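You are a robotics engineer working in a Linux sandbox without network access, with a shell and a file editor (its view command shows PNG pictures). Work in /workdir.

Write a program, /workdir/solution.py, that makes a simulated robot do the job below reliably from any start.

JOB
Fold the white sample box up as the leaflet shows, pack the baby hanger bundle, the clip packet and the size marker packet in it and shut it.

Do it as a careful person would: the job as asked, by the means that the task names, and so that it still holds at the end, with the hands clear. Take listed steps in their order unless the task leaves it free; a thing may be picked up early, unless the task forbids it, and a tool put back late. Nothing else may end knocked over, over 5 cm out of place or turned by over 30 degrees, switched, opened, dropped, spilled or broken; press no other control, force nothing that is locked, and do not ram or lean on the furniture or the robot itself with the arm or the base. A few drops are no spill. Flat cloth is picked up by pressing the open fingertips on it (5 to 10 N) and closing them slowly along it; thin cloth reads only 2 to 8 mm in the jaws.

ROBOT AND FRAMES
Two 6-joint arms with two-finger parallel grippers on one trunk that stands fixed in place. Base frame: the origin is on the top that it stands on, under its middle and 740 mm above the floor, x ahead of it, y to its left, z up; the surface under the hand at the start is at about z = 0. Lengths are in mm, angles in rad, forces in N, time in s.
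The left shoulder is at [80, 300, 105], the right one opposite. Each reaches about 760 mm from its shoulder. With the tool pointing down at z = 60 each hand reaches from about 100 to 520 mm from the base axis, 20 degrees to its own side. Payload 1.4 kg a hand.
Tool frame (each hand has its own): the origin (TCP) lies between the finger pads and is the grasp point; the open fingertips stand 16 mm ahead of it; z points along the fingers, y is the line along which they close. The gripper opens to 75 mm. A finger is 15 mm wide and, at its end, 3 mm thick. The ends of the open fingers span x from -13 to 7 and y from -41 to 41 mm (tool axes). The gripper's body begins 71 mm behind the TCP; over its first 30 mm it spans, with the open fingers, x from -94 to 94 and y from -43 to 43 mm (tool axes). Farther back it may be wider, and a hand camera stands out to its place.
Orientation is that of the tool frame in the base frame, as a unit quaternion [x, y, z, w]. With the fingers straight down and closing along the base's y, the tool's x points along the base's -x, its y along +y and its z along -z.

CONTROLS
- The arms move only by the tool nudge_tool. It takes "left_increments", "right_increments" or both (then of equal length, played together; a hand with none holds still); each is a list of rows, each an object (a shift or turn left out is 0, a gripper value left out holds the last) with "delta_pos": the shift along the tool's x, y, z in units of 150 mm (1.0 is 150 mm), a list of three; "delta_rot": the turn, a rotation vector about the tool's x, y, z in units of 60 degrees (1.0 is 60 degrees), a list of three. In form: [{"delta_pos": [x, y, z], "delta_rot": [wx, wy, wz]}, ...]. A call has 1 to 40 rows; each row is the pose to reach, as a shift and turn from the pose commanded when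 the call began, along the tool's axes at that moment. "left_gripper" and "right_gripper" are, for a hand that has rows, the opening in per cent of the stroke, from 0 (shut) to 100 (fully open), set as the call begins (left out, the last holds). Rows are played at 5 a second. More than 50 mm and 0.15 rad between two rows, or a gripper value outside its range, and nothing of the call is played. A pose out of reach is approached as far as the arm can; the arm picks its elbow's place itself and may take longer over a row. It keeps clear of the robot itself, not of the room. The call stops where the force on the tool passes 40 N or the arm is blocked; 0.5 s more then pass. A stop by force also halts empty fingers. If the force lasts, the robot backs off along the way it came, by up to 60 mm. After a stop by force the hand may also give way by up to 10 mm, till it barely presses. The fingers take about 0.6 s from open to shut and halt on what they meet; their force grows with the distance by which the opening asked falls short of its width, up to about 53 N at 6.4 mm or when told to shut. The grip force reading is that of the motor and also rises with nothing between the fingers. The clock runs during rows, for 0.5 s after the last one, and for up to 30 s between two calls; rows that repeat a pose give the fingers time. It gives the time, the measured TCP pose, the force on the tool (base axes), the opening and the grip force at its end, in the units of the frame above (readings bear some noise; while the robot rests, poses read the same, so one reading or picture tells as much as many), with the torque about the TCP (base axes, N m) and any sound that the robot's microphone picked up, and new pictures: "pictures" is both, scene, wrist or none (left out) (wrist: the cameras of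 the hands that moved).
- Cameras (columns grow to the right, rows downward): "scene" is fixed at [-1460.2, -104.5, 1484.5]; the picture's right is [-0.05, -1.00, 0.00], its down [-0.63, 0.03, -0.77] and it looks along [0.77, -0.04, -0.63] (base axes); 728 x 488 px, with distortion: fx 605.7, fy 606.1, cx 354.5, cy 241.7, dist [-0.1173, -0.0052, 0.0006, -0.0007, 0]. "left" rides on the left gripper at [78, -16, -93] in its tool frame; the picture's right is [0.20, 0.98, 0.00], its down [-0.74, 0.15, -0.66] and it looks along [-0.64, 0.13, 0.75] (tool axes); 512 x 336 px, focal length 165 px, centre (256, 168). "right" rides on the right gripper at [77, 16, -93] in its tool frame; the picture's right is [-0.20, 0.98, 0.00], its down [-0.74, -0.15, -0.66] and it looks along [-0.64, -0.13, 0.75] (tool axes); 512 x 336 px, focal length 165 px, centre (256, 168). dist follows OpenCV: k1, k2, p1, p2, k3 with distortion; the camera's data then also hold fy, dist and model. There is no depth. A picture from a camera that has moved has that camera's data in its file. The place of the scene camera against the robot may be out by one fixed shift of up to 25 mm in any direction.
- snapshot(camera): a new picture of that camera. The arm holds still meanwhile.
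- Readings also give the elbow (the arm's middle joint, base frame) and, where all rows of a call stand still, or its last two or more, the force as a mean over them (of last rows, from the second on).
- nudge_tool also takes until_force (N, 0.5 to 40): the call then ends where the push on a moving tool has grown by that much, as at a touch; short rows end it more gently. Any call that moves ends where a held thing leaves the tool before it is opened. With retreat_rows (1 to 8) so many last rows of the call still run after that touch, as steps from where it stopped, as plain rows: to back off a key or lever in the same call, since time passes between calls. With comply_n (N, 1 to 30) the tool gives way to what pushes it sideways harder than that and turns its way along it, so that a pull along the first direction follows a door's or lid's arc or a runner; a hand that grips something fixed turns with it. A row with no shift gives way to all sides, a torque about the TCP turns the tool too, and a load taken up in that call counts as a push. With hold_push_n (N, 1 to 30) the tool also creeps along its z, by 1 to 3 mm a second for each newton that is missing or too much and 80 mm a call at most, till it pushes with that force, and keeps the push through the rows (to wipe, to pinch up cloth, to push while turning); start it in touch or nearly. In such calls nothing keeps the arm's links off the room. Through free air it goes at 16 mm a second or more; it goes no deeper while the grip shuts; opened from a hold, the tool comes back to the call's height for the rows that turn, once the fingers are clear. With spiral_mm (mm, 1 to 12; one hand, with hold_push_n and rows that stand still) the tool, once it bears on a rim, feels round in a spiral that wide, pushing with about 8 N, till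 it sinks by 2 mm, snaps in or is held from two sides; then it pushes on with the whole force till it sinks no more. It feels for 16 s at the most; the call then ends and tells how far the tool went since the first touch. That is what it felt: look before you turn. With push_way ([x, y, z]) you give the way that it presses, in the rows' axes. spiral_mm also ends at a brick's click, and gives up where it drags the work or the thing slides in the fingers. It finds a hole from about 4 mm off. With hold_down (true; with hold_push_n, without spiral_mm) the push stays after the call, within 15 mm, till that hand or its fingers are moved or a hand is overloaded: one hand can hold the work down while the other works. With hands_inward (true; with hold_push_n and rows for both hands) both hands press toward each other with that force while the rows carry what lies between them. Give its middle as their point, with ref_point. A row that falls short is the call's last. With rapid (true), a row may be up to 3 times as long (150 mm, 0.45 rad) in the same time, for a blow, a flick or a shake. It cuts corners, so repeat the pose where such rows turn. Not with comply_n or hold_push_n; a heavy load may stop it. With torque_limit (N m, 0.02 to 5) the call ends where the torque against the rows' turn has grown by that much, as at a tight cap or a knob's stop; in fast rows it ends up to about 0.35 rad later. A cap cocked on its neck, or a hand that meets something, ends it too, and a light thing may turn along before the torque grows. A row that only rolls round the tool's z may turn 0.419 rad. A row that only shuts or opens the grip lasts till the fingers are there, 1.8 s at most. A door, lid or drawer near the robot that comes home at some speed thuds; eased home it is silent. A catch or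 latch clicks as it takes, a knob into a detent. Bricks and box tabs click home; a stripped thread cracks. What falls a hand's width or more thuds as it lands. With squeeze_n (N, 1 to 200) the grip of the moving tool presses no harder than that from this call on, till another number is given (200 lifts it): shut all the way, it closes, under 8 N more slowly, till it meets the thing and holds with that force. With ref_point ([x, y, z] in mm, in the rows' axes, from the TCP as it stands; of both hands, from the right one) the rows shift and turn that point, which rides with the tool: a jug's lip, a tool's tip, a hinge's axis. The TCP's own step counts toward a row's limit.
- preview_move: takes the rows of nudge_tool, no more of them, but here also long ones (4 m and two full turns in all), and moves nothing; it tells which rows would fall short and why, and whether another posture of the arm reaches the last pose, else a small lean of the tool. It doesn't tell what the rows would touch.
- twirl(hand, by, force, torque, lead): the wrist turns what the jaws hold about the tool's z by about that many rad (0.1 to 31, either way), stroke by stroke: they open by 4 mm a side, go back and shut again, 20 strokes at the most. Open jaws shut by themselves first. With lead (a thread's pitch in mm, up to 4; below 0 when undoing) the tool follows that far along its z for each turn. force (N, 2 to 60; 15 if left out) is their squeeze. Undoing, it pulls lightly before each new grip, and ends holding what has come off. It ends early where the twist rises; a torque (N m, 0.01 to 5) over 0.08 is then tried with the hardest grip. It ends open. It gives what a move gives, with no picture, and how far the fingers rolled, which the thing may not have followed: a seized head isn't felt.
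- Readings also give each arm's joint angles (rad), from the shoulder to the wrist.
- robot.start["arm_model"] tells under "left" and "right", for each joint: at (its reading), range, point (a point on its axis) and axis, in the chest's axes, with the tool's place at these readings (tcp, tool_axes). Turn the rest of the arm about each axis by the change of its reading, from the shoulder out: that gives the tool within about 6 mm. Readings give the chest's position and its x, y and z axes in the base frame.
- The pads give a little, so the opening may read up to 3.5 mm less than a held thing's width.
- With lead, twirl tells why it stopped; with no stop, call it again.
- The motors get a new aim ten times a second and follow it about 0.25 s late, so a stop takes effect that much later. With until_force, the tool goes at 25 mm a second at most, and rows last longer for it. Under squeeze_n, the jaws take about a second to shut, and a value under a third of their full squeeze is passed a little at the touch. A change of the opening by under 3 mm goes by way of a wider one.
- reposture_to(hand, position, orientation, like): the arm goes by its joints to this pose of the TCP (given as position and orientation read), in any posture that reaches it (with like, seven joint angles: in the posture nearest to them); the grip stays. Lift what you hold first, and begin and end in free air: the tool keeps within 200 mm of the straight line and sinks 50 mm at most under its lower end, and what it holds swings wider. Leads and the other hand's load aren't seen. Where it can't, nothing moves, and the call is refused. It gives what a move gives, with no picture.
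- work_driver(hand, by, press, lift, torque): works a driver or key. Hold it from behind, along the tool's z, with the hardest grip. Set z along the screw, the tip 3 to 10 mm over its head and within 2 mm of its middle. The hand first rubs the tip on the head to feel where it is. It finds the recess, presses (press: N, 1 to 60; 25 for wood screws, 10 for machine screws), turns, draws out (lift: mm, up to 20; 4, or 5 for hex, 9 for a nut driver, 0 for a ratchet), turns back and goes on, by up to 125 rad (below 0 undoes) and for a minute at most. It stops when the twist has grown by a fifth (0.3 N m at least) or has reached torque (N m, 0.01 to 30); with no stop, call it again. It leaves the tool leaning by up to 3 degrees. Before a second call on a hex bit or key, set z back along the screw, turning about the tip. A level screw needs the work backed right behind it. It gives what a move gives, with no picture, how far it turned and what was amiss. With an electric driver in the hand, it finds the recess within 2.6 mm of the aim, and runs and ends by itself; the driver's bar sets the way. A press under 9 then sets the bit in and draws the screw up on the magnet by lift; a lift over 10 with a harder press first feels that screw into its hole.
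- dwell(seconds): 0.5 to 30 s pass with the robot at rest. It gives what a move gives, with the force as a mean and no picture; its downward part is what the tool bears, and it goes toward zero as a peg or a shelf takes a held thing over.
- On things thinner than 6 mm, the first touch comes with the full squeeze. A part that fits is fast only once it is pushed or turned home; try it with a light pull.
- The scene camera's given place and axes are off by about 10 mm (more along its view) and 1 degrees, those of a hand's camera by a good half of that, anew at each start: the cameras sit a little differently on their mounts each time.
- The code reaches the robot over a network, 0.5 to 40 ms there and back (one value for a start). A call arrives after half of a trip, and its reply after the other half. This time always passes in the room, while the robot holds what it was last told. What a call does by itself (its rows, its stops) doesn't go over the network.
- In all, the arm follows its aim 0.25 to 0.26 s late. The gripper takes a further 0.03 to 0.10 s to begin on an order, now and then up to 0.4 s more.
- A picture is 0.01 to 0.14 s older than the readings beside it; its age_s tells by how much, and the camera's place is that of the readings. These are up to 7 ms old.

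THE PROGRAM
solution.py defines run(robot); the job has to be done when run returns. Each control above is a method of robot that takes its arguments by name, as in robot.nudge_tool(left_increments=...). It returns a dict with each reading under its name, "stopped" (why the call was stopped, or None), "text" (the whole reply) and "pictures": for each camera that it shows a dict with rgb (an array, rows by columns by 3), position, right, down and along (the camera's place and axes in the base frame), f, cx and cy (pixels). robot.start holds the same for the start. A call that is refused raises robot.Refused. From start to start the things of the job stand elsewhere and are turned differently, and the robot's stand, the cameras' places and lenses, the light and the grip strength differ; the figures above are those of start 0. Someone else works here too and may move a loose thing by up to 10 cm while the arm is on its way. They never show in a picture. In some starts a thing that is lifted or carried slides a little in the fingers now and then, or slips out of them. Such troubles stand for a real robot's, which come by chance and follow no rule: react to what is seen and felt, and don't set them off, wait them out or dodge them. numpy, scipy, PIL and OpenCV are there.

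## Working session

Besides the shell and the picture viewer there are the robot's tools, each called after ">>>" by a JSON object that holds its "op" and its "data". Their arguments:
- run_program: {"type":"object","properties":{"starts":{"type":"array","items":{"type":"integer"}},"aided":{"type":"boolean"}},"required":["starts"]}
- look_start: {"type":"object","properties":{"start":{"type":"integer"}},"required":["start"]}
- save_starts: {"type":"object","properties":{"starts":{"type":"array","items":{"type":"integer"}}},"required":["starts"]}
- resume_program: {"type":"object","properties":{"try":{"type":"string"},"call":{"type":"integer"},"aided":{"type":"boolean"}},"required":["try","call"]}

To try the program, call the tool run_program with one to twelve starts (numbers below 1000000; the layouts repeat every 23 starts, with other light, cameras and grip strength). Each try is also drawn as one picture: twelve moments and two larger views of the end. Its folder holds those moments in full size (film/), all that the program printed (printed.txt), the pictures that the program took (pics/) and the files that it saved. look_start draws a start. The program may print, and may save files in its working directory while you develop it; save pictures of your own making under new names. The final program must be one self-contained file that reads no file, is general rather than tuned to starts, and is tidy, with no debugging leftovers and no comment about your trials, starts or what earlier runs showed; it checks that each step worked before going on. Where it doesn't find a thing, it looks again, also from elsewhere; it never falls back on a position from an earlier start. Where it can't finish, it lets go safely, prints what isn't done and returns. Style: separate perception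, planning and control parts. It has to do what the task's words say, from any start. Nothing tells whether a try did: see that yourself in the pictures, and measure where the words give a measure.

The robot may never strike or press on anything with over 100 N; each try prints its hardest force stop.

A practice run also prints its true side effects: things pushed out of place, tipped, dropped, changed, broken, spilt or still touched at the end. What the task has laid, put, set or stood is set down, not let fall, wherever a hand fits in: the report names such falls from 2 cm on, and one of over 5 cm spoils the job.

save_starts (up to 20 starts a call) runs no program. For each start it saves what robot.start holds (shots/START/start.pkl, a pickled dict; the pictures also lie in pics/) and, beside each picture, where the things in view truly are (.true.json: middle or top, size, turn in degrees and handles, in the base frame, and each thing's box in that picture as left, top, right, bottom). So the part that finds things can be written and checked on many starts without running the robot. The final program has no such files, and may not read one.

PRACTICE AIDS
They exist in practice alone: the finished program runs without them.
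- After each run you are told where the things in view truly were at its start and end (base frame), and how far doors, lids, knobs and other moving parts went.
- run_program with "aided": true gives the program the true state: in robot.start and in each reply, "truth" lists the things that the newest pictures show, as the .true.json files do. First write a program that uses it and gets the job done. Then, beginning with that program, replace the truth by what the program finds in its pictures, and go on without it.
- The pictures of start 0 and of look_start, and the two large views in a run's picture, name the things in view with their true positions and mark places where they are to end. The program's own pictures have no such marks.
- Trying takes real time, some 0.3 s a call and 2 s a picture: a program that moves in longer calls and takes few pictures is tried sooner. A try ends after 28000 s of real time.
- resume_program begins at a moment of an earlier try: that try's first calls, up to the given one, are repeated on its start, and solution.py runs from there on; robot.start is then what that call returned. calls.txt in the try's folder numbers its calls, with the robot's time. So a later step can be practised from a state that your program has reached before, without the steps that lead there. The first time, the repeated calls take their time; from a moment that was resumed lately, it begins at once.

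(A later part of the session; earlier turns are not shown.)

>>> {"op": "run_program", "data": {"starts": [155,139,141,142,143,126,131,133,134,136], "aided": false}}

```text
start 155: the program ran to its end; ended at 1761 s after 998 calls; force stops 2, the hardest at 40 N; side effects: none; picture: runs/079_start155/film.png
truly, at the start (base frame, mm): white sample box middle [255.0, -413.0, 2.0], turned 56.0 degrees; baby hanger bundle middle [251.0, 11.0, 8.0], turned 47.0 degrees; white sample box inside top [254.0, -412.0, 3.0], turned 56.0 degrees; clip packet middle [391.0, 124.0, 9.0], turned -124.0 degrees; size marker packet middle [578.0, -511.0, 9.0], turned 41.0 degrees; white sample box left front ear middle [274.0, -596.0, 2.0], turned to -0.0 degrees (shut 90.0, open 0.0); white sample box left side middle [176.0, -530.0, 2.0], turned to 0.0 degrees (shut 90.0, open 0.0); white sample box left back ear middle [79.0, -464.0, 2.0], turned to 0.0 degrees (shut 90.0, open 0.0); white sample box front wall middle [355.0, -481.0, 2.0], turned to -0.0 degrees (shut 90.0, open 0.0); white sample box wall top middle [382.0, -499.0, 2.0], turned to -0.0 degrees (shut 90.0, open 0.0); white sample box inner wall middle [409.0, -517.0, 2.0], turned to -0.0 degrees (shut 90.0, open 0.0); white sample box back wall middle [155.0, -346.0, 2.0], turned to -0.0 degrees (shut 90.0, open 0.0); white sample box left lid wing middle [-16.0, -387.0, 2.0], turned to 0.0 degrees (shut 90.0, open 0.0); white sample box right front ear middle [431.0, -363.0, 2.0], turned to -0.0 degrees (shut 90.0, open 0.0); white sample box right side middle [334.0, -297.0, 2.0], turned to 0.0 degrees (shut 90.0, open 0.0); white sample box lid middle [59.0, -281.0, 2.0], turned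 to 0.0 degrees (shut 90.0, open 0.0)
truly, at the end (base frame, mm): clip packet middle [367.0, -322.0, 12.0], turned -65.0 degrees; size marker packet middle [263.0, -364.0, 12.0], turned -64.0 degrees; white sample box left side middle [207.0, -372.0, 31.0], turned to 89.6 degrees (shut 90.0, open 0.0); white sample box left lid wing middle [210.0, -367.0, 37.0], turned to 90.0 degrees (shut 90.0, open 0.0); white sample box wall top middle [346.0, -406.0, 60.0], turned to 79.2 degrees (shut 90.0, open 0.0); white sample box lid flap middle [342.0, -399.0, 36.0], turned to 88.0 degrees (shut 90.0, open 0.0); white sample box front wall middle [347.0, -409.0, 31.0], turned to 89.6 degrees (shut 90.0, open 0.0); white sample box inner wall middle [344.0, -403.0, 32.0], turned to 99.9 degrees (shut 90.0, open 0.0); white sample box lid middle [306.0, -319.0, 60.0], turned to 91.8 degrees (shut 90.0, open 0.0); white sample box right side middle [410.0, -279.0, 31.0], turned to 89.6 degrees (shut 90.0, open 0.0)
truly, parts that move: white sample box left front ear turns from 90 (shut) to 0 (open) degrees: -0 at the start, -24.2 to 146.7 on the way, 89.6 at the end; white sample box left side turns from 90 (shut) to 0 (open) degrees: 0 at the start, 0 to 146.4 on the way, 89.6 at the end; white sample box left back ear turns from 90 (shut) to 0 (open) degrees: 0 at the start, -24.5 to 150.8 on the way, 89.5 at the end; white sample box front wall turns from 90 (shut) to 0 (open) degrees: -0 at the start, -0.5 to 90.5 on the way, 89.6 at the end; white sample box wall top turns from 90 (shut) to 0 (open) degrees: -0 at the start, -2.1 to 81.9 on the way, 79.2 at the end; white sample box inner wall turns from 90 (shut) to 0 (open) degrees: -0 at the start, -0 to 126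 on the way, 99.9 at the end; white sample box back wall turns from 90 (shut) to 0 (open) degrees: -0 at the start, -4 to 90.4 on the way, 87.8 at the end; white sample box left lid wing turns from 90 (shut) to 0 (open) degrees: 0 at the start, 0 to 158.4 on the way, 90 at the end
trying again, as a move was stopped in row 8 (right hand): the force on the tool passed its limit at 40 N (the readings are from after the stop); the commanded pose is now the measured one
trying again, as the box is not where it was

start 139: the program ran to its end; ended at 1741 s after 1026 calls; force stops 2, the hardest at 40 N; side effects: none; picture: runs/079_start139/film.png
truly, at the start (base frame, mm): white sample box middle [266.0, -372.0, 2.0], turned 43.0 degrees; baby hanger bundle middle [127.0, 149.0, 8.0], turned -178.0 degrees; clip packet middle [342.0, 316.0, 9.0], turned 121.0 degrees; size marker packet middle [582.0, -619.0, 9.0], turned -58.0 degrees; white sample box right side middle [369.0, -276.0, 2.0], turned to 0.0 degrees (shut 90.0, open 0.0); white sample box right front ear middle [449.0, -363.0, 2.0], turned to -0.0 degrees (shut 90.0, open 0.0); white sample box right back ear middle [289.0, -190.0, 2.0], turned to 0.0 degrees (shut 90.0, open 0.0); leaflet middle [522.0, -116.0, 133.0], turned -37.0 degrees; white sample box front wall middle [348.0, -461.0, 2.0], turned to -0.0 degrees (shut 90.0, open 0.0); white sample box wall top middle [370.0, -484.0, 2.0], turned to -0.0 degrees (shut 90.0, open 0.0); white sample box inner wall middle [392.0, -508.0, 2.0], turned to -0.0 degrees (shut 90.0, open 0.0); white sample box back wall middle [184.0, -284.0, 2.0], turned to -0.0 degrees (shut 90.0, open 0.0); white sample box right lid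 wing middle [198.0, -108.0, 2.0], turned to 0.0 degrees (shut 90.0, open 0.0); white sample box left side middle [163.0, -468.0, 2.0], turned to 0.0 degrees (shut 90.0, open 0.0); white sample box left front ear middle [243.0, -554.0, 2.0], turned to -0.0 degrees (shut 90.0, open 0.0); white sample box lid middle [105.0, -199.0, 2.0], turned to 0.0 degrees (shut 90.0, open 0.0)
truly, at the end (base frame, mm): white sample box inside top [274.0, -287.0, 3.0], turned 20.0 degrees; clip packet middle [330.0, -282.0, 12.0], turned -70.0 degrees; size marker packet middle [224.0, -319.0, 12.0], turned -71.0 degrees; white sample box left side middle [169.0, -326.0, 31.0], turned to 89.5 degrees (shut 90.0, open 0.0); white sample box left lid wing middle [174.0, -321.0, 36.0], turned to 94.3 degrees (shut 90.0, open 0.0); white sample box wall top middle [304.0, -372.0, 60.0], turned to 78.9 degrees (shut 90.0, open 0.0); white sample box front wall middle [305.0, -375.0, 31.0], turned to 89.6 degrees (shut 90.0, open 0.0); white sample box inner wall middle [303.0, -368.0, 32.0], turned to 100.3 degrees (shut 90.0, open 0.0); white sample box lid flap middle [301.0, -364.0, 33.0], turned to 87.2 degrees (shut 90.0, open 0.0); white sample box lid middle [272.0, -282.0, 59.0], turned to 92.7 degrees (shut 90.0, open 0.0); white sample box left back ear middle [167.0, -233.0, 31.0], turned to 89.5 degrees (shut 90.0, open 0.0); white sample box back wall middle [243.0, -201.0, 31.0], turned to 87.9 degrees (shut 90.0, open 0.0); white sample box right side middle [380.0, -251.0, 31.0], turned to 89.6 degrees (shut 90.0, open 0.0)
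truly, parts that move: white sample box right side turns from 90 (shut) to 0 (open) degrees: 0 at the start, 0 to 148.6 on the way, 89.6 at the end; white sample box right front ear turns from 90 (shut) to 0 (open) degrees: -0 at the start, -29.9 to 151.4 on the way, 89.6 at the end; white sample box right back ear turns from 90 (shut) to 0 (open) degrees: 0 at the start, -30.3 to 151.6 on the way, 89.5 at the end; white sample box front wall turns from 90 (shut) to 0 (open) degrees: -0 at the start, -0.6 to 90.5 on the way, 89.6 at the end; white sample box wall top turns from 90 (shut) to 0 (open) degrees: -0 at the start, -0.4 to 81.9 on the way, 78.9 at the end; white sample box inner wall turns from 90 (shut) to 0 (open) degrees: -0 at the start, -0 to 130.1 on the way, 100.3 at the end; white sample box back wall turns from 90 (shut) to 0 (open) degrees: -0 at the start, -4.8 to 90.5 on the way, 87.9 at the end; white sample box right lid wing turns from 90 (shut) to 0 (open) degrees: 0 at the start, 0 to 166.7 on the way, 96.5 at the end

start 141: the program ran to its end; ended at 1691 s after 995 calls; force stops 0; side effects: none; picture: runs/079_start141/film.png
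truly, at the start (base frame, mm): white sample box middle [386.0, -392.0, 2.0], turned 46.0 degrees; baby hanger bundle middle [298.0, 95.0, 8.0], turned 16.0 degrees; white sample box inside top [384.0, -390.0, 3.0], turned 46.0 degrees; clip packet middle [422.0, 191.0, 9.0], turned -69.0 degrees; size marker packet middle [543.0, -647.0, 9.0], turned 106.0 degrees; white sample box right back ear middle [399.0, -209.0, 2.0], turned to 0.0 degrees (shut 90.0, open 0.0); white sample box right side middle [484.0, -291.0, 2.0], turned to 0.0 degrees (shut 90.0, open 0.0); white sample box back wall middle [299.0, -307.0, 2.0], turned to -0.0 degrees (shut 90.0, open 0.0); white sample box right front ear middle [568.0, -373.0, 2.0], turned to -0.0 degrees (shut 90.0, open 0.0); leaflet middle [553.0, -124.0, 133.0], turned -46.0 degrees; white sample box right lid wing middle [304.0, -131.0, 2.0], turned to 0.0 degrees (shut 90.0, open 0.0); white sample box lid middle [216.0, -227.0, 2.0], turned to 0.0 degrees (shut 90.0, open 0.0); white sample box front wall middle [472.0, -476.0, 2.0], turned to -0.0 degrees (shut 90.0, open 0.0); white sample box wall top middle [496.0, -498.0, 2.0], turned to -0.0 degrees (shut 90.0, open 0.0); white sample box left back ear middle [203.0, -410.0, 2.0], turned to 0.0 degrees (shut 90.0, open 0.0); white sample box left side middle [288.0, -493.0, 2.0], turned to 0.0 degrees (shut 90.0, open 0.0)
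truly, at the end (base frame, mm): clip packet middle [357.0, -320.0, 12.0], turned -77.0 degrees; size marker packet middle [244.0, -341.0, 12.0], turned 102.0 degrees; white sample box left side middle [189.0, -339.0, 31.0], turned to 89.7 degrees (shut 90.0, open 0.0); white sample box left lid wing middle [196.0, -334.0, 36.0], turned to 96.8 degrees (shut 90.0, open 0.0); white sample box wall top middle [317.0, -401.0, 60.0], turned to 83.7 degrees (shut 90.0, open 0.0); white sample box inner wall middle [317.0, -397.0, 32.0], turned to 95.5 degrees (shut 90.0, open 0.0); white sample box lid middle [297.0, -308.0, 59.0], turned to 92.8 degrees (shut 90.0, open 0.0); white sample box back wall middle [278.0, -224.0, 31.0], turned to 87.9 degrees (shut 90.0, open 0.0); white sample box right side middle [407.0, -290.0, 31.0], turned to 89.9 degrees (shut 90.0, open 0.0)
truly, parts that move: white sample box right back ear turns from 90 (shut) to 0 (open) degrees: 0 at the start, -31.1 to 151.7 on the way, 89.5 at the end; white sample box right side turns from 90 (shut) to 0 (open) degrees: 0 at the start, 0 to 148.8 on the way, 89.9 at the end; white sample box back wall turns from 90 (shut) to 0 (open) degrees: -0 at the start, -4.3 to 90.4 on the way, 87.9 at the end; white sample box right front ear turns from 90 (shut) to 0 (open) degrees: -0 at the start, -30.7 to 140 on the way, 89.6 at the end; white sample box right lid wing turns from 90 (shut) to 0 (open) degrees: 0 at the start, 0 to 156.8 on the way, 88.8 at the end; white sample box lid turns from 90 (shut) to 0 (open) degrees: 0 at the start, -1 to 93 on the way, 92.8 at the end; white sample box front wall turns from 90 (shut) to 0 (open) degrees: -0 at the start, -0.3 to 90.5 on the way, 89.5 at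 the end; white sample box wall top turns from 90 (shut) to 0 (open) degrees: -0 at the start, -0.7 to 85.3 on the way, 83.7 at the end

start 142: the program ran to its end; ended at 1811 s after 1012 calls; force stops 1, the hardest at 40 N; side effects: none; picture: runs/079_start142/film.png
truly, at the start (base frame, mm): white sample box middle [302.0, -429.0, 2.0], turned 65.0 degrees; baby hanger bundle middle [265.0, 208.0, 8.0], turned 139.0 degrees; white sample box inside top [301.0, -429.0, 3.0], turned 65.0 degrees; clip packet middle [496.0, 152.0, 9.0], turned 27.0 degrees; size marker packet middle [603.0, -385.0, 9.0], turned -46.0 degrees; white sample box left side middle [242.0, -557.0, 2.0], turned to 0.0 degrees (shut 90.0, open 0.0); white sample box left back ear middle [136.0, -506.0, 2.0], turned to 0.0 degrees (shut 90.0, open 0.0); white sample box left front ear middle [349.0, -607.0, 2.0], turned to -0.0 degrees (shut 90.0, open 0.0); white sample box left lid wing middle [30.0, -444.0, 2.0], turned to 0.0 degrees (shut 90.0, open 0.0); white sample box back wall middle [193.0, -378.0, 2.0], turned to -0.0 degrees (shut 90.0, open 0.0); white sample box front wall middle [412.0, -481.0, 2.0], turned to -0.0 degrees (shut 90.0, open 0.0); white sample box wall top middle [441.0, -495.0, 2.0], turned to -0.0 degrees (shut 90.0, open 0.0); white sample box inner wall middle [470.0, -508.0, 2.0], turned to -0.0 degrees (shut 90.0, open 0.0); white sample box lid middle [89.0, -328.0, 2.0], turned to -0.0 degrees (shut 90.0, open 0.0); white sample box right side middle [362.0, -302.0, 2.0], turned to 0.0 degrees (shut 90.0, open 0.0); leaflet middle [469.0, -95.0, 133.0], turned -45.0 degrees
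truly, at the end (base frame, mm): white sample box inside top [276.0, -332.0, 3.0], turned 20.0 degrees; clip packet middle [340.0, -334.0, 12.0], turned 109.0 degrees; size marker packet middle [229.0, -369.0, 12.0], turned -70.0 degrees; white sample box left side middle [172.0, -373.0, 31.0], turned to 89.6 degrees (shut 90.0, open 0.0); white sample box wall top middle [308.0, -417.0, 60.0], turned to 79.2 degrees (shut 90.0, open 0.0); white sample box front wall middle [309.0, -420.0, 31.0], turned to 89.6 degrees (shut 90.0, open 0.0); white sample box lid flap middle [305.0, -409.0, 35.0], turned to 87.8 degrees (shut 90.0, open 0.0); white sample box inner wall middle [307.0, -413.0, 32.0], turned to 100.0 degrees (shut 90.0, open 0.0); white sample box lid middle [274.0, -327.0, 60.0], turned to 92.0 degrees (shut 90.0, open 0.0); white sample box back wall middle [245.0, -247.0, 31.0], turned to 87.8 degrees (shut 90.0, open 0.0); white sample box right side middle [381.0, -295.0, 31.0], turned to 90.1 degrees (shut 90.0, open 0.0)
truly, parts that move: white sample box left side turns from 90 (shut) to 0 (open) degrees: 0 at the start, 0 to 147.5 on the way, 89.6 at the end; white sample box left back ear turns from 90 (shut) to 0 (open) degrees: 0 at the start, -27.8 to 150.9 on the way, 89.5 at the end; white sample box left front ear turns from 90 (shut) to 0 (open) degrees: -0 at the start, -27.6 to 151.5 on the way, 89.6 at the end; white sample box left lid wing turns from 90 (shut) to 0 (open) degrees: 0 at the start, 0 to 158 on the way, 89.4 at the end; white sample box back wall turns from 90 (shut) to 0 (open) degrees: -0 at the start, -4.3 to 90.4 on the way, 87.8 at the end; white sample box front wall turns from 90 (shut) to 0 (open) degrees: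 -0 at the start, -0.2 to 90.5 on the way, 89.6 at the end; white sample box wall top turns from 90 (shut) to 0 (open) degrees: -0 at the start, -0.8 to 81.7 on the way, 79.2 at the end; white sample box inner wall turns from 90 (shut) to 0 (open) degrees: -0 at the start, -0 to 129.1 on the way, 100 at the end
trying again, as a move was stopped in row 5 (right hand): the held thing left the tool; the commanded pose is now the measured one

start 143: the program ran to its end; ended at 1609 s after 933 calls; force stops 1, the hardest at 40 N; side effects: none; picture: runs/079_start143/film.png
truly, at the start (base frame, mm): white sample box middle [318.0, -479.0, 2.0], turned 41.0 degrees; baby hanger bundle middle [278.0, 202.0, 8.0], turned -120.0 degrees; white sample box inside top [317.0, -477.0, 3.0], turned 41.0 degrees; clip packet middle [464.0, 122.0, 9.0], turned -154.0 degrees; size marker packet middle [620.0, -501.0, 9.0], turned -106.0 degrees; white sample box left side middle [211.0, -570.0, 2.0], turned to 0.0 degrees (shut 90.0, open 0.0); white sample box left front ear middle [288.0, -660.0, 2.0], turned to -0.0 degrees (shut 90.0, open 0.0); white sample box left back ear middle [134.0, -481.0, 2.0], turned to 0.0 degrees (shut 90.0, open 0.0); white sample box front wall middle [396.0, -570.0, 2.0], turned to -0.0 degrees (shut 90.0, open 0.0); white sample box wall top middle [417.0, -595.0, 2.0], turned to -0.0 degrees (shut 90.0, open 0.0); white sample box inner wall middle [438.0, -619.0, 2.0], turned to -0.0 degrees (shut 90.0, open 0.0); white sample box back wall middle [239.0, -387.0, 2.0], turned to -0.0 degrees (shut 90.0, open 0.0); white sample box left lid wing middle [63.0, -381.0, 2.0], turned to 0.0 degrees (shut 90.0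, open 0.0); white sample box lid middle [164.0, -299.0, 2.0], turned to 0.0 degrees (shut 90.0, open 0.0); white sample box right side middle [424.0, -387.0, 2.0], turned to 0.0 degrees (shut 90.0, open 0.0); white sample box right front ear middle [501.0, -477.0, 2.0], turned to -0.0 degrees (shut 90.0, open 0.0)
truly, at the end (base frame, mm): baby hanger bundle middle [273.0, -312.0, 11.0], turned 14.0 degrees; clip packet middle [332.0, -342.0, 12.0], turned 102.0 degrees; size marker packet middle [225.0, -363.0, 12.0], turned 105.0 degrees; white sample box left side middle [167.0, -366.0, 31.0], turned to 89.6 degrees (shut 90.0, open 0.0); white sample box left lid wing middle [170.0, -362.0, 34.0], turned to 88.7 degrees (shut 90.0, open 0.0); white sample box wall top middle [297.0, -425.0, 60.0], turned to 77.0 degrees (shut 90.0, open 0.0); white sample box front wall middle [298.0, -428.0, 31.0], turned to 89.7 degrees (shut 90.0, open 0.0); white sample box inner wall middle [296.0, -421.0, 33.0], turned to 102.1 degrees (shut 90.0, open 0.0); white sample box lid flap middle [295.0, -417.0, 29.0], turned to 86.3 degrees (shut 90.0, open 0.0); white sample box lid middle [274.0, -333.0, 56.0], turned to 93.7 degrees (shut 90.0, open 0.0); white sample box back wall middle [253.0, -249.0, 31.0], turned to 88.3 degrees (shut 90.0, open 0.0); white sample box right side middle [384.0, -312.0, 31.0], turned to 90.5 degrees (shut 90.0, open 0.0)
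truly, parts that move: white sample box left side turns from 90 (shut) to 0 (open) degrees: 0 at the start, 0 to 146 on the way, 89.6 at the end; white sample box left front ear turns from 90 (shut) to 0 (open) degrees: -0 at the start, -23.2 to 150.2 on the way, 89.6 at the end; white sample box left back ear turns from 90 (shut) to 0 (open) degrees: 0 at the start, -23.4 to 150.6 on the way, 89.5 at the end; white sample box front wall turns from 90 (shut) to 0 (open) degrees: -0 at the start, -0.2 to 90.5 on the way, 89.7 at the end; white sample box wall top turns from 90 (shut) to 0 (open) degrees: -0 at the start, -0.9 to 82.1 on the way, 77 at the end; white sample box inner wall turns from 90 (shut) to 0 (open) degrees: -0 at the start, -0 to 129.5 on the way, 102.1 at the end; white sample box back wall turns from 90 (shut) to 0 (open) degrees: -0 at the start, -2.9 to 90.4 on the way, 88.3 at the end; white sample box left lid wing turns from 90 (shut) to 0 (open) degrees: 0 at the start, 0 to 158 on the way, 88.7 at the end

start 126: the program ran to its end; ended at 1539 s after 898 calls; force stops 0; side effects: none; picture: runs/079_start126/film.png
truly, at the start (base frame, mm): white sample box middle [311.0, -372.0, 2.0], turned 40.0 degrees; baby hanger bundle middle [199.0, 121.0, 8.0], turned -9.0 degrees; white sample box inside top [310.0, -371.0, 3.0], turned 40.0 degrees; clip packet middle [379.0, 257.0, 9.0], turned 74.0 degrees; size marker packet middle [607.0, -616.0, 9.0], turned 117.0 degrees; white sample box right side middle [419.0, -282.0, 2.0], turned to 0.0 degrees (shut 90.0, open 0.0); white sample box right back ear middle [344.0, -192.0, 2.0], turned to 0.0 degrees (shut 90.0, open 0.0); white sample box right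 front ear middle [494.0, -373.0, 2.0], turned to -0.0 degrees (shut 90.0, open 0.0); white sample box back wall middle [234.0, -279.0, 2.0], turned to -0.0 degrees (shut 90.0, open 0.0); white sample box front wall middle [388.0, -465.0, 2.0], turned to -0.0 degrees (shut 90.0, open 0.0); white sample box wall top middle [409.0, -490.0, 2.0], turned to -0.0 degrees (shut 90.0, open 0.0); white sample box inner wall middle [429.0, -515.0, 2.0], turned to -0.0 degrees (shut 90.0, open 0.0); leaflet middle [587.0, -103.0, 133.0], turned -48.0 degrees; white sample box right lid wing middle [258.0, -105.0, 2.0], turned to 0.0 degrees (shut 90.0, open 0.0); white sample box left side middle [203.0, -462.0, 2.0], turned to 0.0 degrees (shut 90.0, open 0.0); white sample box lid middle [160.0, -190.0, 2.0], turned to 0.0 degrees (shut 90.0, open 0.0)
truly, at the end (base frame, mm): white sample box middle [294.0, -326.0, 2.0], turned 19.0 degrees; baby hanger bundle middle [285.0, -301.0, 11.0], turned 19.0 degrees; white sample box inside top [294.0, -324.0, 3.0], turned 19.0 degrees; clip packet middle [351.0, -325.0, 12.0], turned 108.0 degrees; size marker packet middle [244.0, -354.0, 12.0], turned 108.0 degrees; white sample box left side middle [189.0, -362.0, 31.0], turned to 89.8 degrees (shut 90.0, open 0.0); white sample box wall top middle [323.0, -409.0, 60.0], turned to 87.1 degrees (shut 90.0, open 0.0); white sample box front wall middle [324.0, -412.0, 31.0], turned to 89.5 degrees (shut 90.0, open 0.0); white sample box inner wall middle [322.0, -406.0, 31.0], turned to 92.1 degrees (shut 90.0, open 0.0); white sample box left back ear middle [188.0, -268.0, 31.0], turned to 88.1 degrees (shut 90.0, open 0.0); white sample box back wall middle [257.0, -215.0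, 16.0], turned to 30.2 degrees (shut 90.0, open 0.0); white sample box left lid wing middle [128.0, -161.0, 95.0], turned to 97.6 degrees (shut 90.0, open 0.0); white sample box right side middle [400.0, -289.0, 31.0], turned to 89.2 degrees (shut 90.0, open 0.0); white sample box right back ear middle [344.0, -215.0, 31.0], turned to 88.6 degrees (shut 90.0, open 0.0); white sample box lid flap middle [201.0, -52.0, 140.0], turned to 69.2 degrees (shut 90.0, open 0.0); white sample box lid middle [224.0, -120.0, 73.0], turned to -0.9 degrees (shut 90.0, open 0.0)
truly, parts that move: white sample box right side turns from 90 (shut) to 0 (open) degrees: 0 at the start, 0 to 148.8 on the way, 89.2 at the end; white sample box right back ear turns from 90 (shut) to 0 (open) degrees: 0 at the start, -31.1 to 151.8 on the way, 88.6 at the end; white sample box right front ear turns from 90 (shut) to 0 (open) degrees: -0 at the start, -30.7 to 148.3 on the way, 89.6 at the end; white sample box back wall turns from 90 (shut) to 0 (open) degrees: -0 at the start, -6.7 to 76.3 on the way, 30.2 at the end; white sample box front wall turns from 90 (shut) to 0 (open) degrees: -0 at the start, -0.1 to 91 on the way, 89.5 at the end; white sample box wall top turns from 90 (shut) to 0 (open) degrees: -0 at the start, -0.5 to 89.8 on the way, 87.1 at the end; white sample box inner wall turns from 90 (shut) to 0 (open) degrees: -0 at the start, -0 to 125.6 on the way, 92.1 at the end; white sample box right lid wing turns from 90 (shut) to 0 (open) degrees: 0 at the start, 0 to 166.9 on the way, 93.4 at the end
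trying again, as the box is not where it was
trying again, as the box is not where it was
trying again, as the box is not where it was
trying again, as the box is not where it was
trying again, as the box is not where it was
Gave up, as 5 tries did not do it. Not done: shut the lid.

start 131: the program ran to its end; ended at 1649 s after 950 calls; force stops 0; side effects: none; picture: runs/079_start131/film.png
truly, at the start (base frame, mm): white sample box middle [275.0, -412.0, 2.0], turned 55.0 degrees; baby hanger bundle middle [250.0, 105.0, 8.0], turned 54.0 degrees; white sample box inside top [273.0, -411.0, 3.0], turned 55.0 degrees; clip packet middle [461.0, 185.0, 9.0], turned -64.0 degrees; size marker packet middle [547.0, -655.0, 9.0], turned 32.0 degrees; white sample box left side middle [195.0, -527.0, 2.0], turned to 0.0 degrees (shut 90.0, open 0.0); white sample box left front ear middle [292.0, -594.0, 2.0], turned to -0.0 degrees (shut 90.0, open 0.0); white sample box left back ear middle [98.0, -461.0, 2.0], turned to 0.0 degrees (shut 90.0, open 0.0); white sample box front wall middle [374.0, -480.0, 2.0], turned to -0.0 degrees (shut 90.0, open 0.0); white sample box wall top middle [401.0, -499.0, 2.0], turned to -0.0 degrees (shut 90.0, open 0.0); white sample box inner wall middle [427.0, -517.0, 2.0], turned to -0.0 degrees (shut 90.0, open 0.0); white sample box back wall middle [175.0, -343.0, 2.0], turned to -0.0 degrees (shut 90.0, open 0.0); white sample box left lid wing middle [4.0, -382.0, 2.0], turned to 0.0 degrees (shut 90.0, open 0.0); white sample box lid middle [80.0, -277.0, 2.0], turned to -0.0 degrees (shut 90.0, open 0.0); white sample box right side middle [355.0, -296.0, 2.0], turned to 0.0 degrees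 (shut 90.0, open 0.0); white sample box right front ear middle [451.0, -363.0, 2.0], turned to -0.0 degrees (shut 90.0, open 0.0)
truly, at the end (base frame, mm): clip packet middle [358.0, -307.0, 12.0], turned -75.0 degrees; size marker packet middle [251.0, -332.0, 12.0], turned -75.0 degrees; white sample box left side middle [193.0, -334.0, 31.0], turned to 89.5 degrees (shut 90.0, open 0.0); white sample box wall top middle [323.0, -391.0, 60.0], turned to 80.1 degrees (shut 90.0, open 0.0); white sample box front wall middle [324.0, -394.0, 31.0], turned to 89.6 degrees (shut 90.0, open 0.0); white sample box inner wall middle [322.0, -388.0, 32.0], turned to 99.1 degrees (shut 90.0, open 0.0); white sample box lid flap middle [321.0, -383.0, 34.0], turned to 87.5 degrees (shut 90.0, open 0.0); white sample box lid middle [299.0, -299.0, 59.0], turned to 92.4 degrees (shut 90.0, open 0.0); white sample box back wall middle [277.0, -216.0, 31.0], turned to 87.8 degrees (shut 90.0, open 0.0); white sample box right side middle [409.0, -277.0, 31.0], turned to 89.6 degrees (shut 90.0, open 0.0)
truly, parts that move: white sample box left side turns from 90 (shut) to 0 (open) degrees: 0 at the start, 0 to 146.8 on the way, 89.5 at the end; white sample box left front ear turns from 90 (shut) to 0 (open) degrees: -0 at the start, -25.3 to 143.6 on the way, 89.6 at the end; white sample box left back ear turns from 90 (shut) to 0 (open) degrees: 0 at the start, -25.6 to 150.9 on the way, 89.5 at the end; white sample box front wall turns from 90 (shut) to 0 (open) degrees: -0 at the start, -0.2 to 90.5 on the way, 89.6 at the end; white sample box wall top turns from 90 (shut) to 0 (open) degrees: -0 at the start, -0.8 to 82.7 on the way, 80.1 at the end; white sample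 box inner wall turns from 90 (shut) to 0 (open) degrees: -0 at the start, -0 to 133.2 on the way, 99.1 at the end; white sample box back wall turns from 90 (shut) to 0 (open) degrees: -0 at the start, -6.4 to 90.5 on the way, 87.8 at the end; white sample box left lid wing turns from 90 (shut) to 0 (open) degrees: 0 at the start, 0 to 157.2 on the way, 88.9 at the end

start 133: the program ran to its end; ended at 1601 s after 911 calls; force stops 0; side effects: none; picture: runs/079_start133/film.png
truly, at the start (base frame, mm): white sample box middle [322.0, -309.0, 2.0], turned 74.0 degrees; baby hanger bundle middle [209.0, 102.0, 8.0], turned 174.0 degrees; white sample box inside top [321.0, -309.0, 3.0], turned 74.0 degrees; clip packet middle [396.0, 238.0, 9.0], turned -93.0 degrees; size marker packet middle [615.0, -361.0, 9.0], turned 149.0 degrees; white sample box front wall middle [439.0, -342.0, 2.0], turned to -0.0 degrees (shut 90.0, open 0.0); white sample box wall top middle [470.0, -350.0, 2.0], turned to -0.0 degrees (shut 90.0, open 0.0); white sample box right front ear middle [473.0, -206.0, 2.0], turned to -0.0 degrees (shut 90.0, open 0.0); white sample box inner wall middle [501.0, -359.0, 2.0], turned to -0.0 degrees (shut 90.0, open 0.0); white sample box right side middle [360.0, -174.0, 2.0], turned to 0.0 degrees (shut 90.0, open 0.0); white sample box left front ear middle [398.0, -476.0, 2.0], turned to -0.0 degrees (shut 90.0, open 0.0); white sample box left side middle [285.0, -445.0, 2.0], turned to 0.0 degrees (shut 90.0, open 0.0); white sample box back wall middle [206.0, -277.0, 2.0], turned to -0.0 degrees (shut 90.0, open 0.0); white sample box right back ear middle [247.0, -143.0, 2.0], turned to 0.0 degrees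 (shut 90.0, open 0.0); leaflet middle [585.0, -99.0, 133.0], turned -41.0 degrees; white sample box left back ear middle [171.0, -413.0, 2.0], turned to 0.0 degrees (shut 90.0, open 0.0)
truly, at the end (base frame, mm): white sample box inside top [286.0, -310.0, 3.0], turned 21.0 degrees; clip packet middle [344.0, -313.0, 12.0], turned 108.0 degrees; size marker packet middle [237.0, -348.0, 12.0], turned 111.0 degrees; white sample box left side middle [182.0, -351.0, 31.0], turned to 89.6 degrees (shut 90.0, open 0.0); white sample box left lid wing middle [188.0, -345.0, 37.0], turned to 96.8 degrees (shut 90.0, open 0.0); white sample box wall top middle [318.0, -394.0, 60.0], turned to 82.1 degrees (shut 90.0, open 0.0); white sample box front wall middle [319.0, -397.0, 31.0], turned to 89.6 degrees (shut 90.0, open 0.0); white sample box inner wall middle [317.0, -391.0, 32.0], turned to 97.1 degrees (shut 90.0, open 0.0); white sample box lid flap middle [315.0, -386.0, 35.0], turned to 87.6 degrees (shut 90.0, open 0.0); white sample box lid middle [284.0, -305.0, 59.0], turned to 92.2 degrees (shut 90.0, open 0.0); white sample box back wall middle [254.0, -225.0, 31.0], turned to 87.8 degrees (shut 90.0, open 0.0); white sample box right side middle [392.0, -272.0, 31.0], turned to 89.6 degrees (shut 90.0, open 0.0)
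truly, parts that move: white sample box front wall turns from 90 (shut) to 0 (open) degrees: -0 at the start, -0.2 to 90.5 on the way, 89.6 at the end; white sample box wall top turns from 90 (shut) to 0 (open) degrees: -0 at the start, -1.2 to 84.6 on the way, 82.1 at the end; white sample box right front ear turns from 90 (shut) to 0 (open) degrees: -0 at the start, -29.2 to 144.9 on the way, 89.6 at the end; white sample box inner wall turns from 90 (shut) to 0 (open) degrees: -0 at the start, -0 to 136.4 on the way, 97.1 at the end; white sample box right side turns from 90 (shut) to 0 (open) degrees: 0 at the start, 0 to 148.5 on the way, 89.6 at the end; white sample box left front ear turns from 90 (shut) to 0 (open) degrees: -0 at the start, -27.8 to 151.8 on the way, 89.6 at the end; white sample box left side turns from 90 (shut) to 0 (open) degrees: 0 at the start, 0 to 147.8 on the way, 89.6 at the end; white sample box back wall turns from 90 (shut) to 0 (open) degrees: -0 at the start, -3.5 to 90.4 on the way, 87.8 at the end

start 134: the program ran to its end; ended at 1639 s after 949 calls; force stops 1, the hardest at 40 N; side effects: none; picture: runs/079_start134/film.png
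truly, at the start (base frame, mm): white sample box middle [344.0, -405.0, 2.0], turned 54.0 degrees; baby hanger bundle middle [90.0, 155.0, 8.0], turned -141.0 degrees; white sample box inside top [343.0, -404.0, 3.0], turned 54.0 degrees; clip packet middle [375.0, 264.0, 9.0], turned -84.0 degrees; size marker packet middle [560.0, -616.0, 9.0], turned -87.0 degrees; white sample box right side middle [428.0, -292.0, 2.0], turned to 0.0 degrees (shut 90.0, open 0.0); white sample box right back ear middle [333.0, -222.0, 2.0], turned to 0.0 degrees (shut 90.0, open 0.0); white sample box right front ear middle [522.0, -361.0, 2.0], turned to -0.0 degrees (shut 90.0, open 0.0); white sample box back wall middle [247.0, -334.0, 2.0], turned to -0.0 degrees (shut 90.0, open 0.0); white sample box front wall middle [442.0, -477.0, 2.0], turned to -0.0 degrees (shut 90.0, open 0.0); white sample box wall top middle [468.0, -496.0, 2.0], turned to -0.0 degrees (shut 90.0, open 0.0); white sample box right lid wing middle [228.0, -159.0, 2.0], turned to 0.0 degrees (shut 90.0, open 0.0); leaflet middle [514.0, -50.0, 133.0], turned -43.0 degrees; white sample box inner wall middle [493.0, -515.0, 2.0], turned to -0.0 degrees (shut 90.0, open 0.0); white sample box lid middle [154.0, -265.0, 2.0], turned to 0.0 degrees (shut 90.0, open 0.0); white sample box left side middle [261.0, -519.0, 2.0], turned to 0.0 degrees (shut 90.0, open 0.0)
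truly, at the end (base frame, mm): clip packet middle [348.0, -311.0, 12.0], turned -71.0 degrees; size marker packet middle [241.0, -337.0, 12.0], turned -70.0 degrees; white sample box left side middle [185.0, -345.0, 31.0], turned to 89.6 degrees (shut 90.0, open 0.0); white sample box left lid wing middle [191.0, -339.0, 38.0], turned to 98.8 degrees (shut 90.0, open 0.0); white sample box wall top middle [320.0, -388.0, 60.0], turned to 79.4 degrees (shut 90.0, open 0.0); white sample box front wall middle [322.0, -391.0, 31.0], turned to 89.6 degrees (shut 90.0, open 0.0); white sample box lid flap middle [318.0, -381.0, 37.0], turned to 88.2 degrees (shut 90.0, open 0.0); white sample box inner wall middle [319.0, -385.0, 32.0], turned to 99.8 degrees (shut 90.0, open 0.0); white sample box lid middle [287.0, -299.0, 61.0], turned to 91.5 degrees (shut 90.0, open 0.0); white sample box back wall middle [256.0, -219.0, 31.0], turned to 87.8 degrees (shut 90.0, open 0.0); white sample box right side middle [394.0, -266.0, 31.0], turned to 89.6 degrees (shut 90.0, open 0.0); leaflet middle [544.0, 7.0, 133.0], turned -58.0 degrees
truly, parts that move: white sample box right side turns from 90 (shut) to 0 (open) degrees: 0 at the start, 0 to 150.1 on the way, 89.6 at the end; white sample box right back ear turns from 90 (shut) to 0 (open) degrees: 0 at the start, -36.8 to 150.5 on the way, 89.5 at the end; white sample box right front ear turns from 90 (shut) to 0 (open) degrees: -0 at the start, -36.4 to 148 on the way, 89.6 at the end; white sample box back wall turns from 90 (shut) to 0 (open) degrees: -0 at the start, -5.2 to 90.4 on the way, 87.8 at the end; white sample box front wall turns from 90 (shut) to 0 (open) degrees: -0 at the start, -0.2 to 90.8 on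 the way, 89.6 at the end; white sample box wall top turns from 90 (shut) to 0 (open) degrees: -0 at the start, -1 to 80.7 on the way, 79.4 at the end; white sample box right lid wing turns from 90 (shut) to 0 (open) degrees: 0 at the start, 0 to 167.6 on the way, 94.4 at the end; white sample box inner wall turns from 90 (shut) to 0 (open) degrees: -0 at the start, -0 to 127.7 on the way, 99.8 at the end

start 136: the program ran to its end; ended at 1919 s after 1105 calls; force stops 0; side effects: none; picture: runs/079_start136/film.png
truly, at the start (base frame, mm): white sample box middle [300.0, -313.0, 2.0], turned 43.0 degrees; baby hanger bundle middle [110.0, 155.0, 8.0], turned 38.0 degrees; white sample box inside top [299.0, -312.0, 3.0], turned 43.0 degrees; clip packet middle [301.0, 288.0, 9.0], turned 57.0 degrees; size marker packet middle [507.0, -499.0, 9.0], turned 155.0 degrees; white sample box right side middle [403.0, -217.0, 2.0], turned to 0.0 degrees (shut 90.0, open 0.0); white sample box right front ear middle [483.0, -304.0, 2.0], turned to -0.0 degrees (shut 90.0, open 0.0); white sample box front wall middle [382.0, -402.0, 2.0], turned to -0.0 degrees (shut 90.0, open 0.0); white sample box wall top middle [404.0, -425.0, 2.0], turned to -0.0 degrees (shut 90.0, open 0.0); white sample box inner wall middle [426.0, -449.0, 2.0], turned to -0.0 degrees (shut 90.0, open 0.0); white sample box right back ear middle [323.0, -131.0, 2.0], turned to 0.0 degrees (shut 90.0, open 0.0); white sample box back wall middle [218.0, -225.0, 2.0], turned to -0.0 degrees (shut 90.0, open 0.0); leaflet middle [530.0, -84.0, 133.0], turned -47.0 degrees; white sample box left side middle [197.0, -409.0, 2.0], turned to 0.0 degrees (shut 90.0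, open 0.0); white sample box left front ear middle [277.0, -495.0, 2.0], turned to -0.0 degrees (shut 90.0, open 0.0); white sample box left back ear middle [117.0, -323.0, 2.0], turned to 0.0 degrees (shut 90.0, open 0.0)
truly, at the end (base frame, mm): white sample box middle [304.0, -330.0, 2.0], turned 19.0 degrees; white sample box inside top [303.0, -328.0, 3.0], turned 19.0 degrees; clip packet middle [365.0, -332.0, 12.0], turned 110.0 degrees; size marker packet middle [258.0, -359.0, 12.0], turned 109.0 degrees; white sample box left side middle [198.0, -367.0, 31.0], turned to 89.5 degrees (shut 90.0, open 0.0); white sample box wall top middle [333.0, -413.0, 60.0], turned to 81.4 degrees (shut 90.0, open 0.0); white sample box front wall middle [334.0, -416.0, 31.0], turned to 89.6 degrees (shut 90.0, open 0.0); white sample box lid flap middle [330.0, -405.0, 32.0], turned to 86.8 degrees (shut 90.0, open 0.0); white sample box lid middle [301.0, -323.0, 58.0], turned to 93.1 degrees (shut 90.0, open 0.0); white sample box back wall middle [273.0, -242.0, 31.0], turned to 87.9 degrees (shut 90.0, open 0.0); white sample box right side middle [409.0, -293.0, 31.0], turned to 90.0 degrees (shut 90.0, open 0.0)
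truly, parts that move: white sample box right side turns from 90 (shut) to 0 (open) degrees: 0 at the start, 0 to 148.5 on the way, 90 at the end; white sample box right front ear turns from 90 (shut) to 0 (open) degrees: -0 at the start, -29.4 to 145 on the way, 89.6 at the end; white sample box front wall turns from 90 (shut) to 0 (open) degrees: -0 at the start, -0.3 to 90.5 on the way, 89.6 at the end; white sample box wall top turns from 90 (shut) to 0 (open) degrees: -0 at the start, -0.4 to 82.7 on the way, 81.4 at the end; white sample box inner wall turns from 90 (shut) to 0 (open) degrees: -0 at the start, -0 to 125.8 on the way, 97.9 at the end; white sample box right back ear turns from 90 (shut) to 0 (open) degrees: 0 at the start, -29.8 to 150.8 on the way, 89.5 at the end; white sample box back wall turns from 90 (shut) to 0 (open) degrees: -0 at the start, -4.3 to 90.4 on the way, 87.9 at the end; white sample box left side turns from 90 (shut) to 0 (open) degrees: 0 at the start, 0 to 147.6 on the way, 89.5 at the end
trying again, as the baby hanger bundle is not in the hand
```

```bash
cd /workdir; cmp solution.py bak/solution79.py && echo same; python3 -c "
from PIL import Image
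a=[Image.open(f'runs/079_start{s}/film.png').crop((0,400,1280,1000)) for s in (126,134)]
o=Image.new('RGB',(1280,1200));o.paste(a[0],(0,0));o.paste(a[1],(0,600));o.save('v/end79.png')"
```

```text
same
```

View /workdir/v/end79.png

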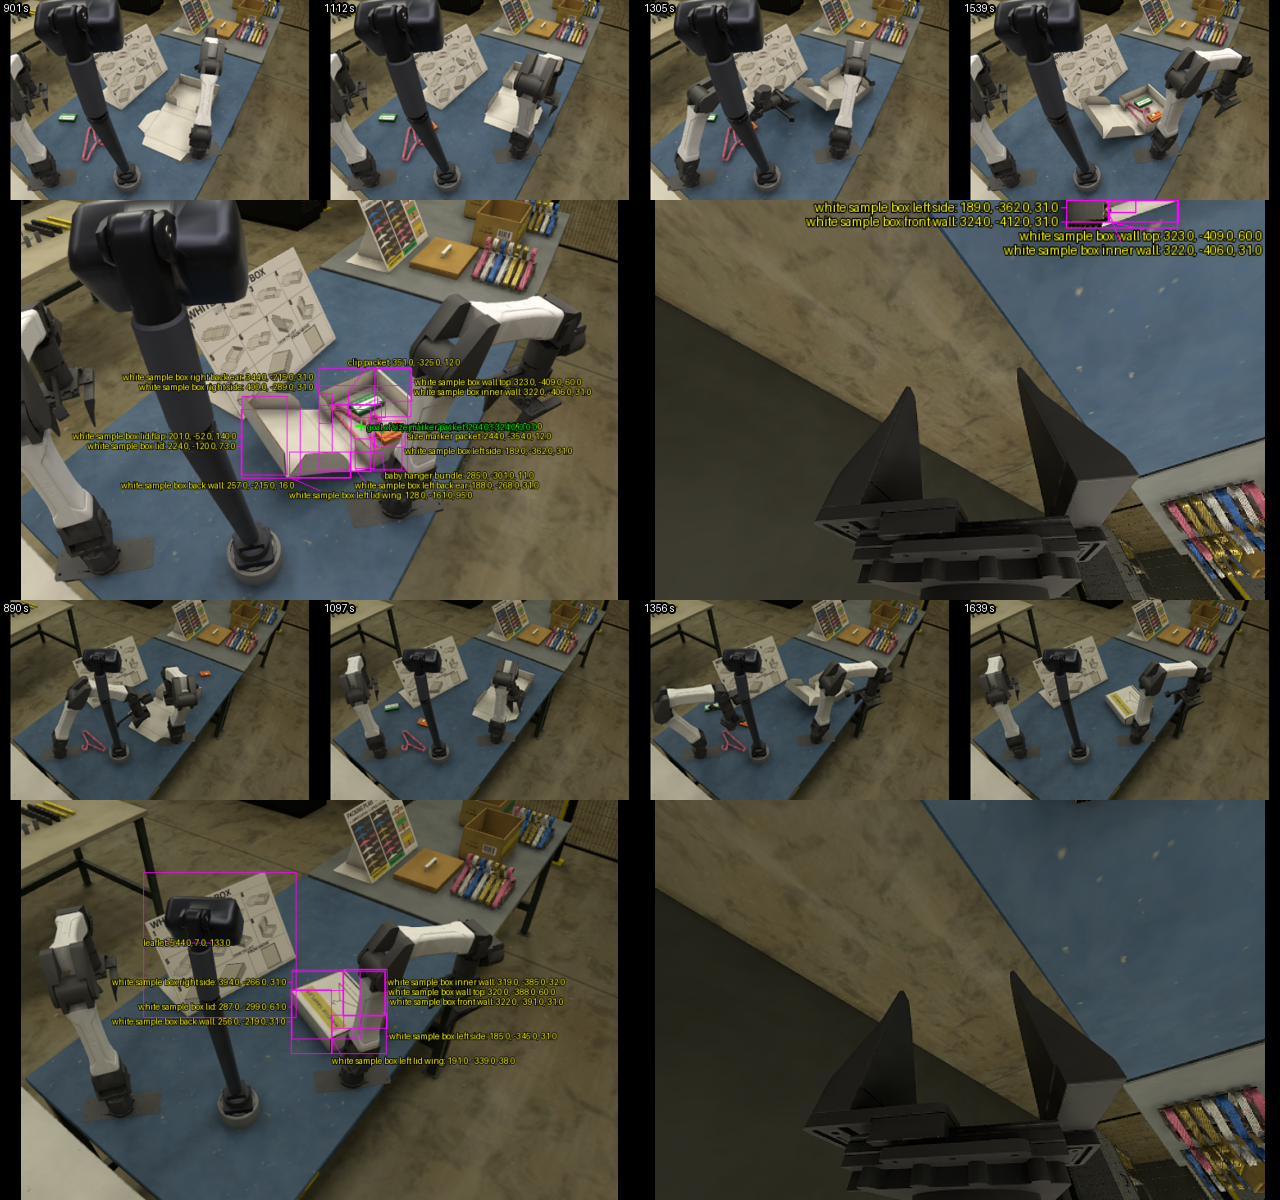

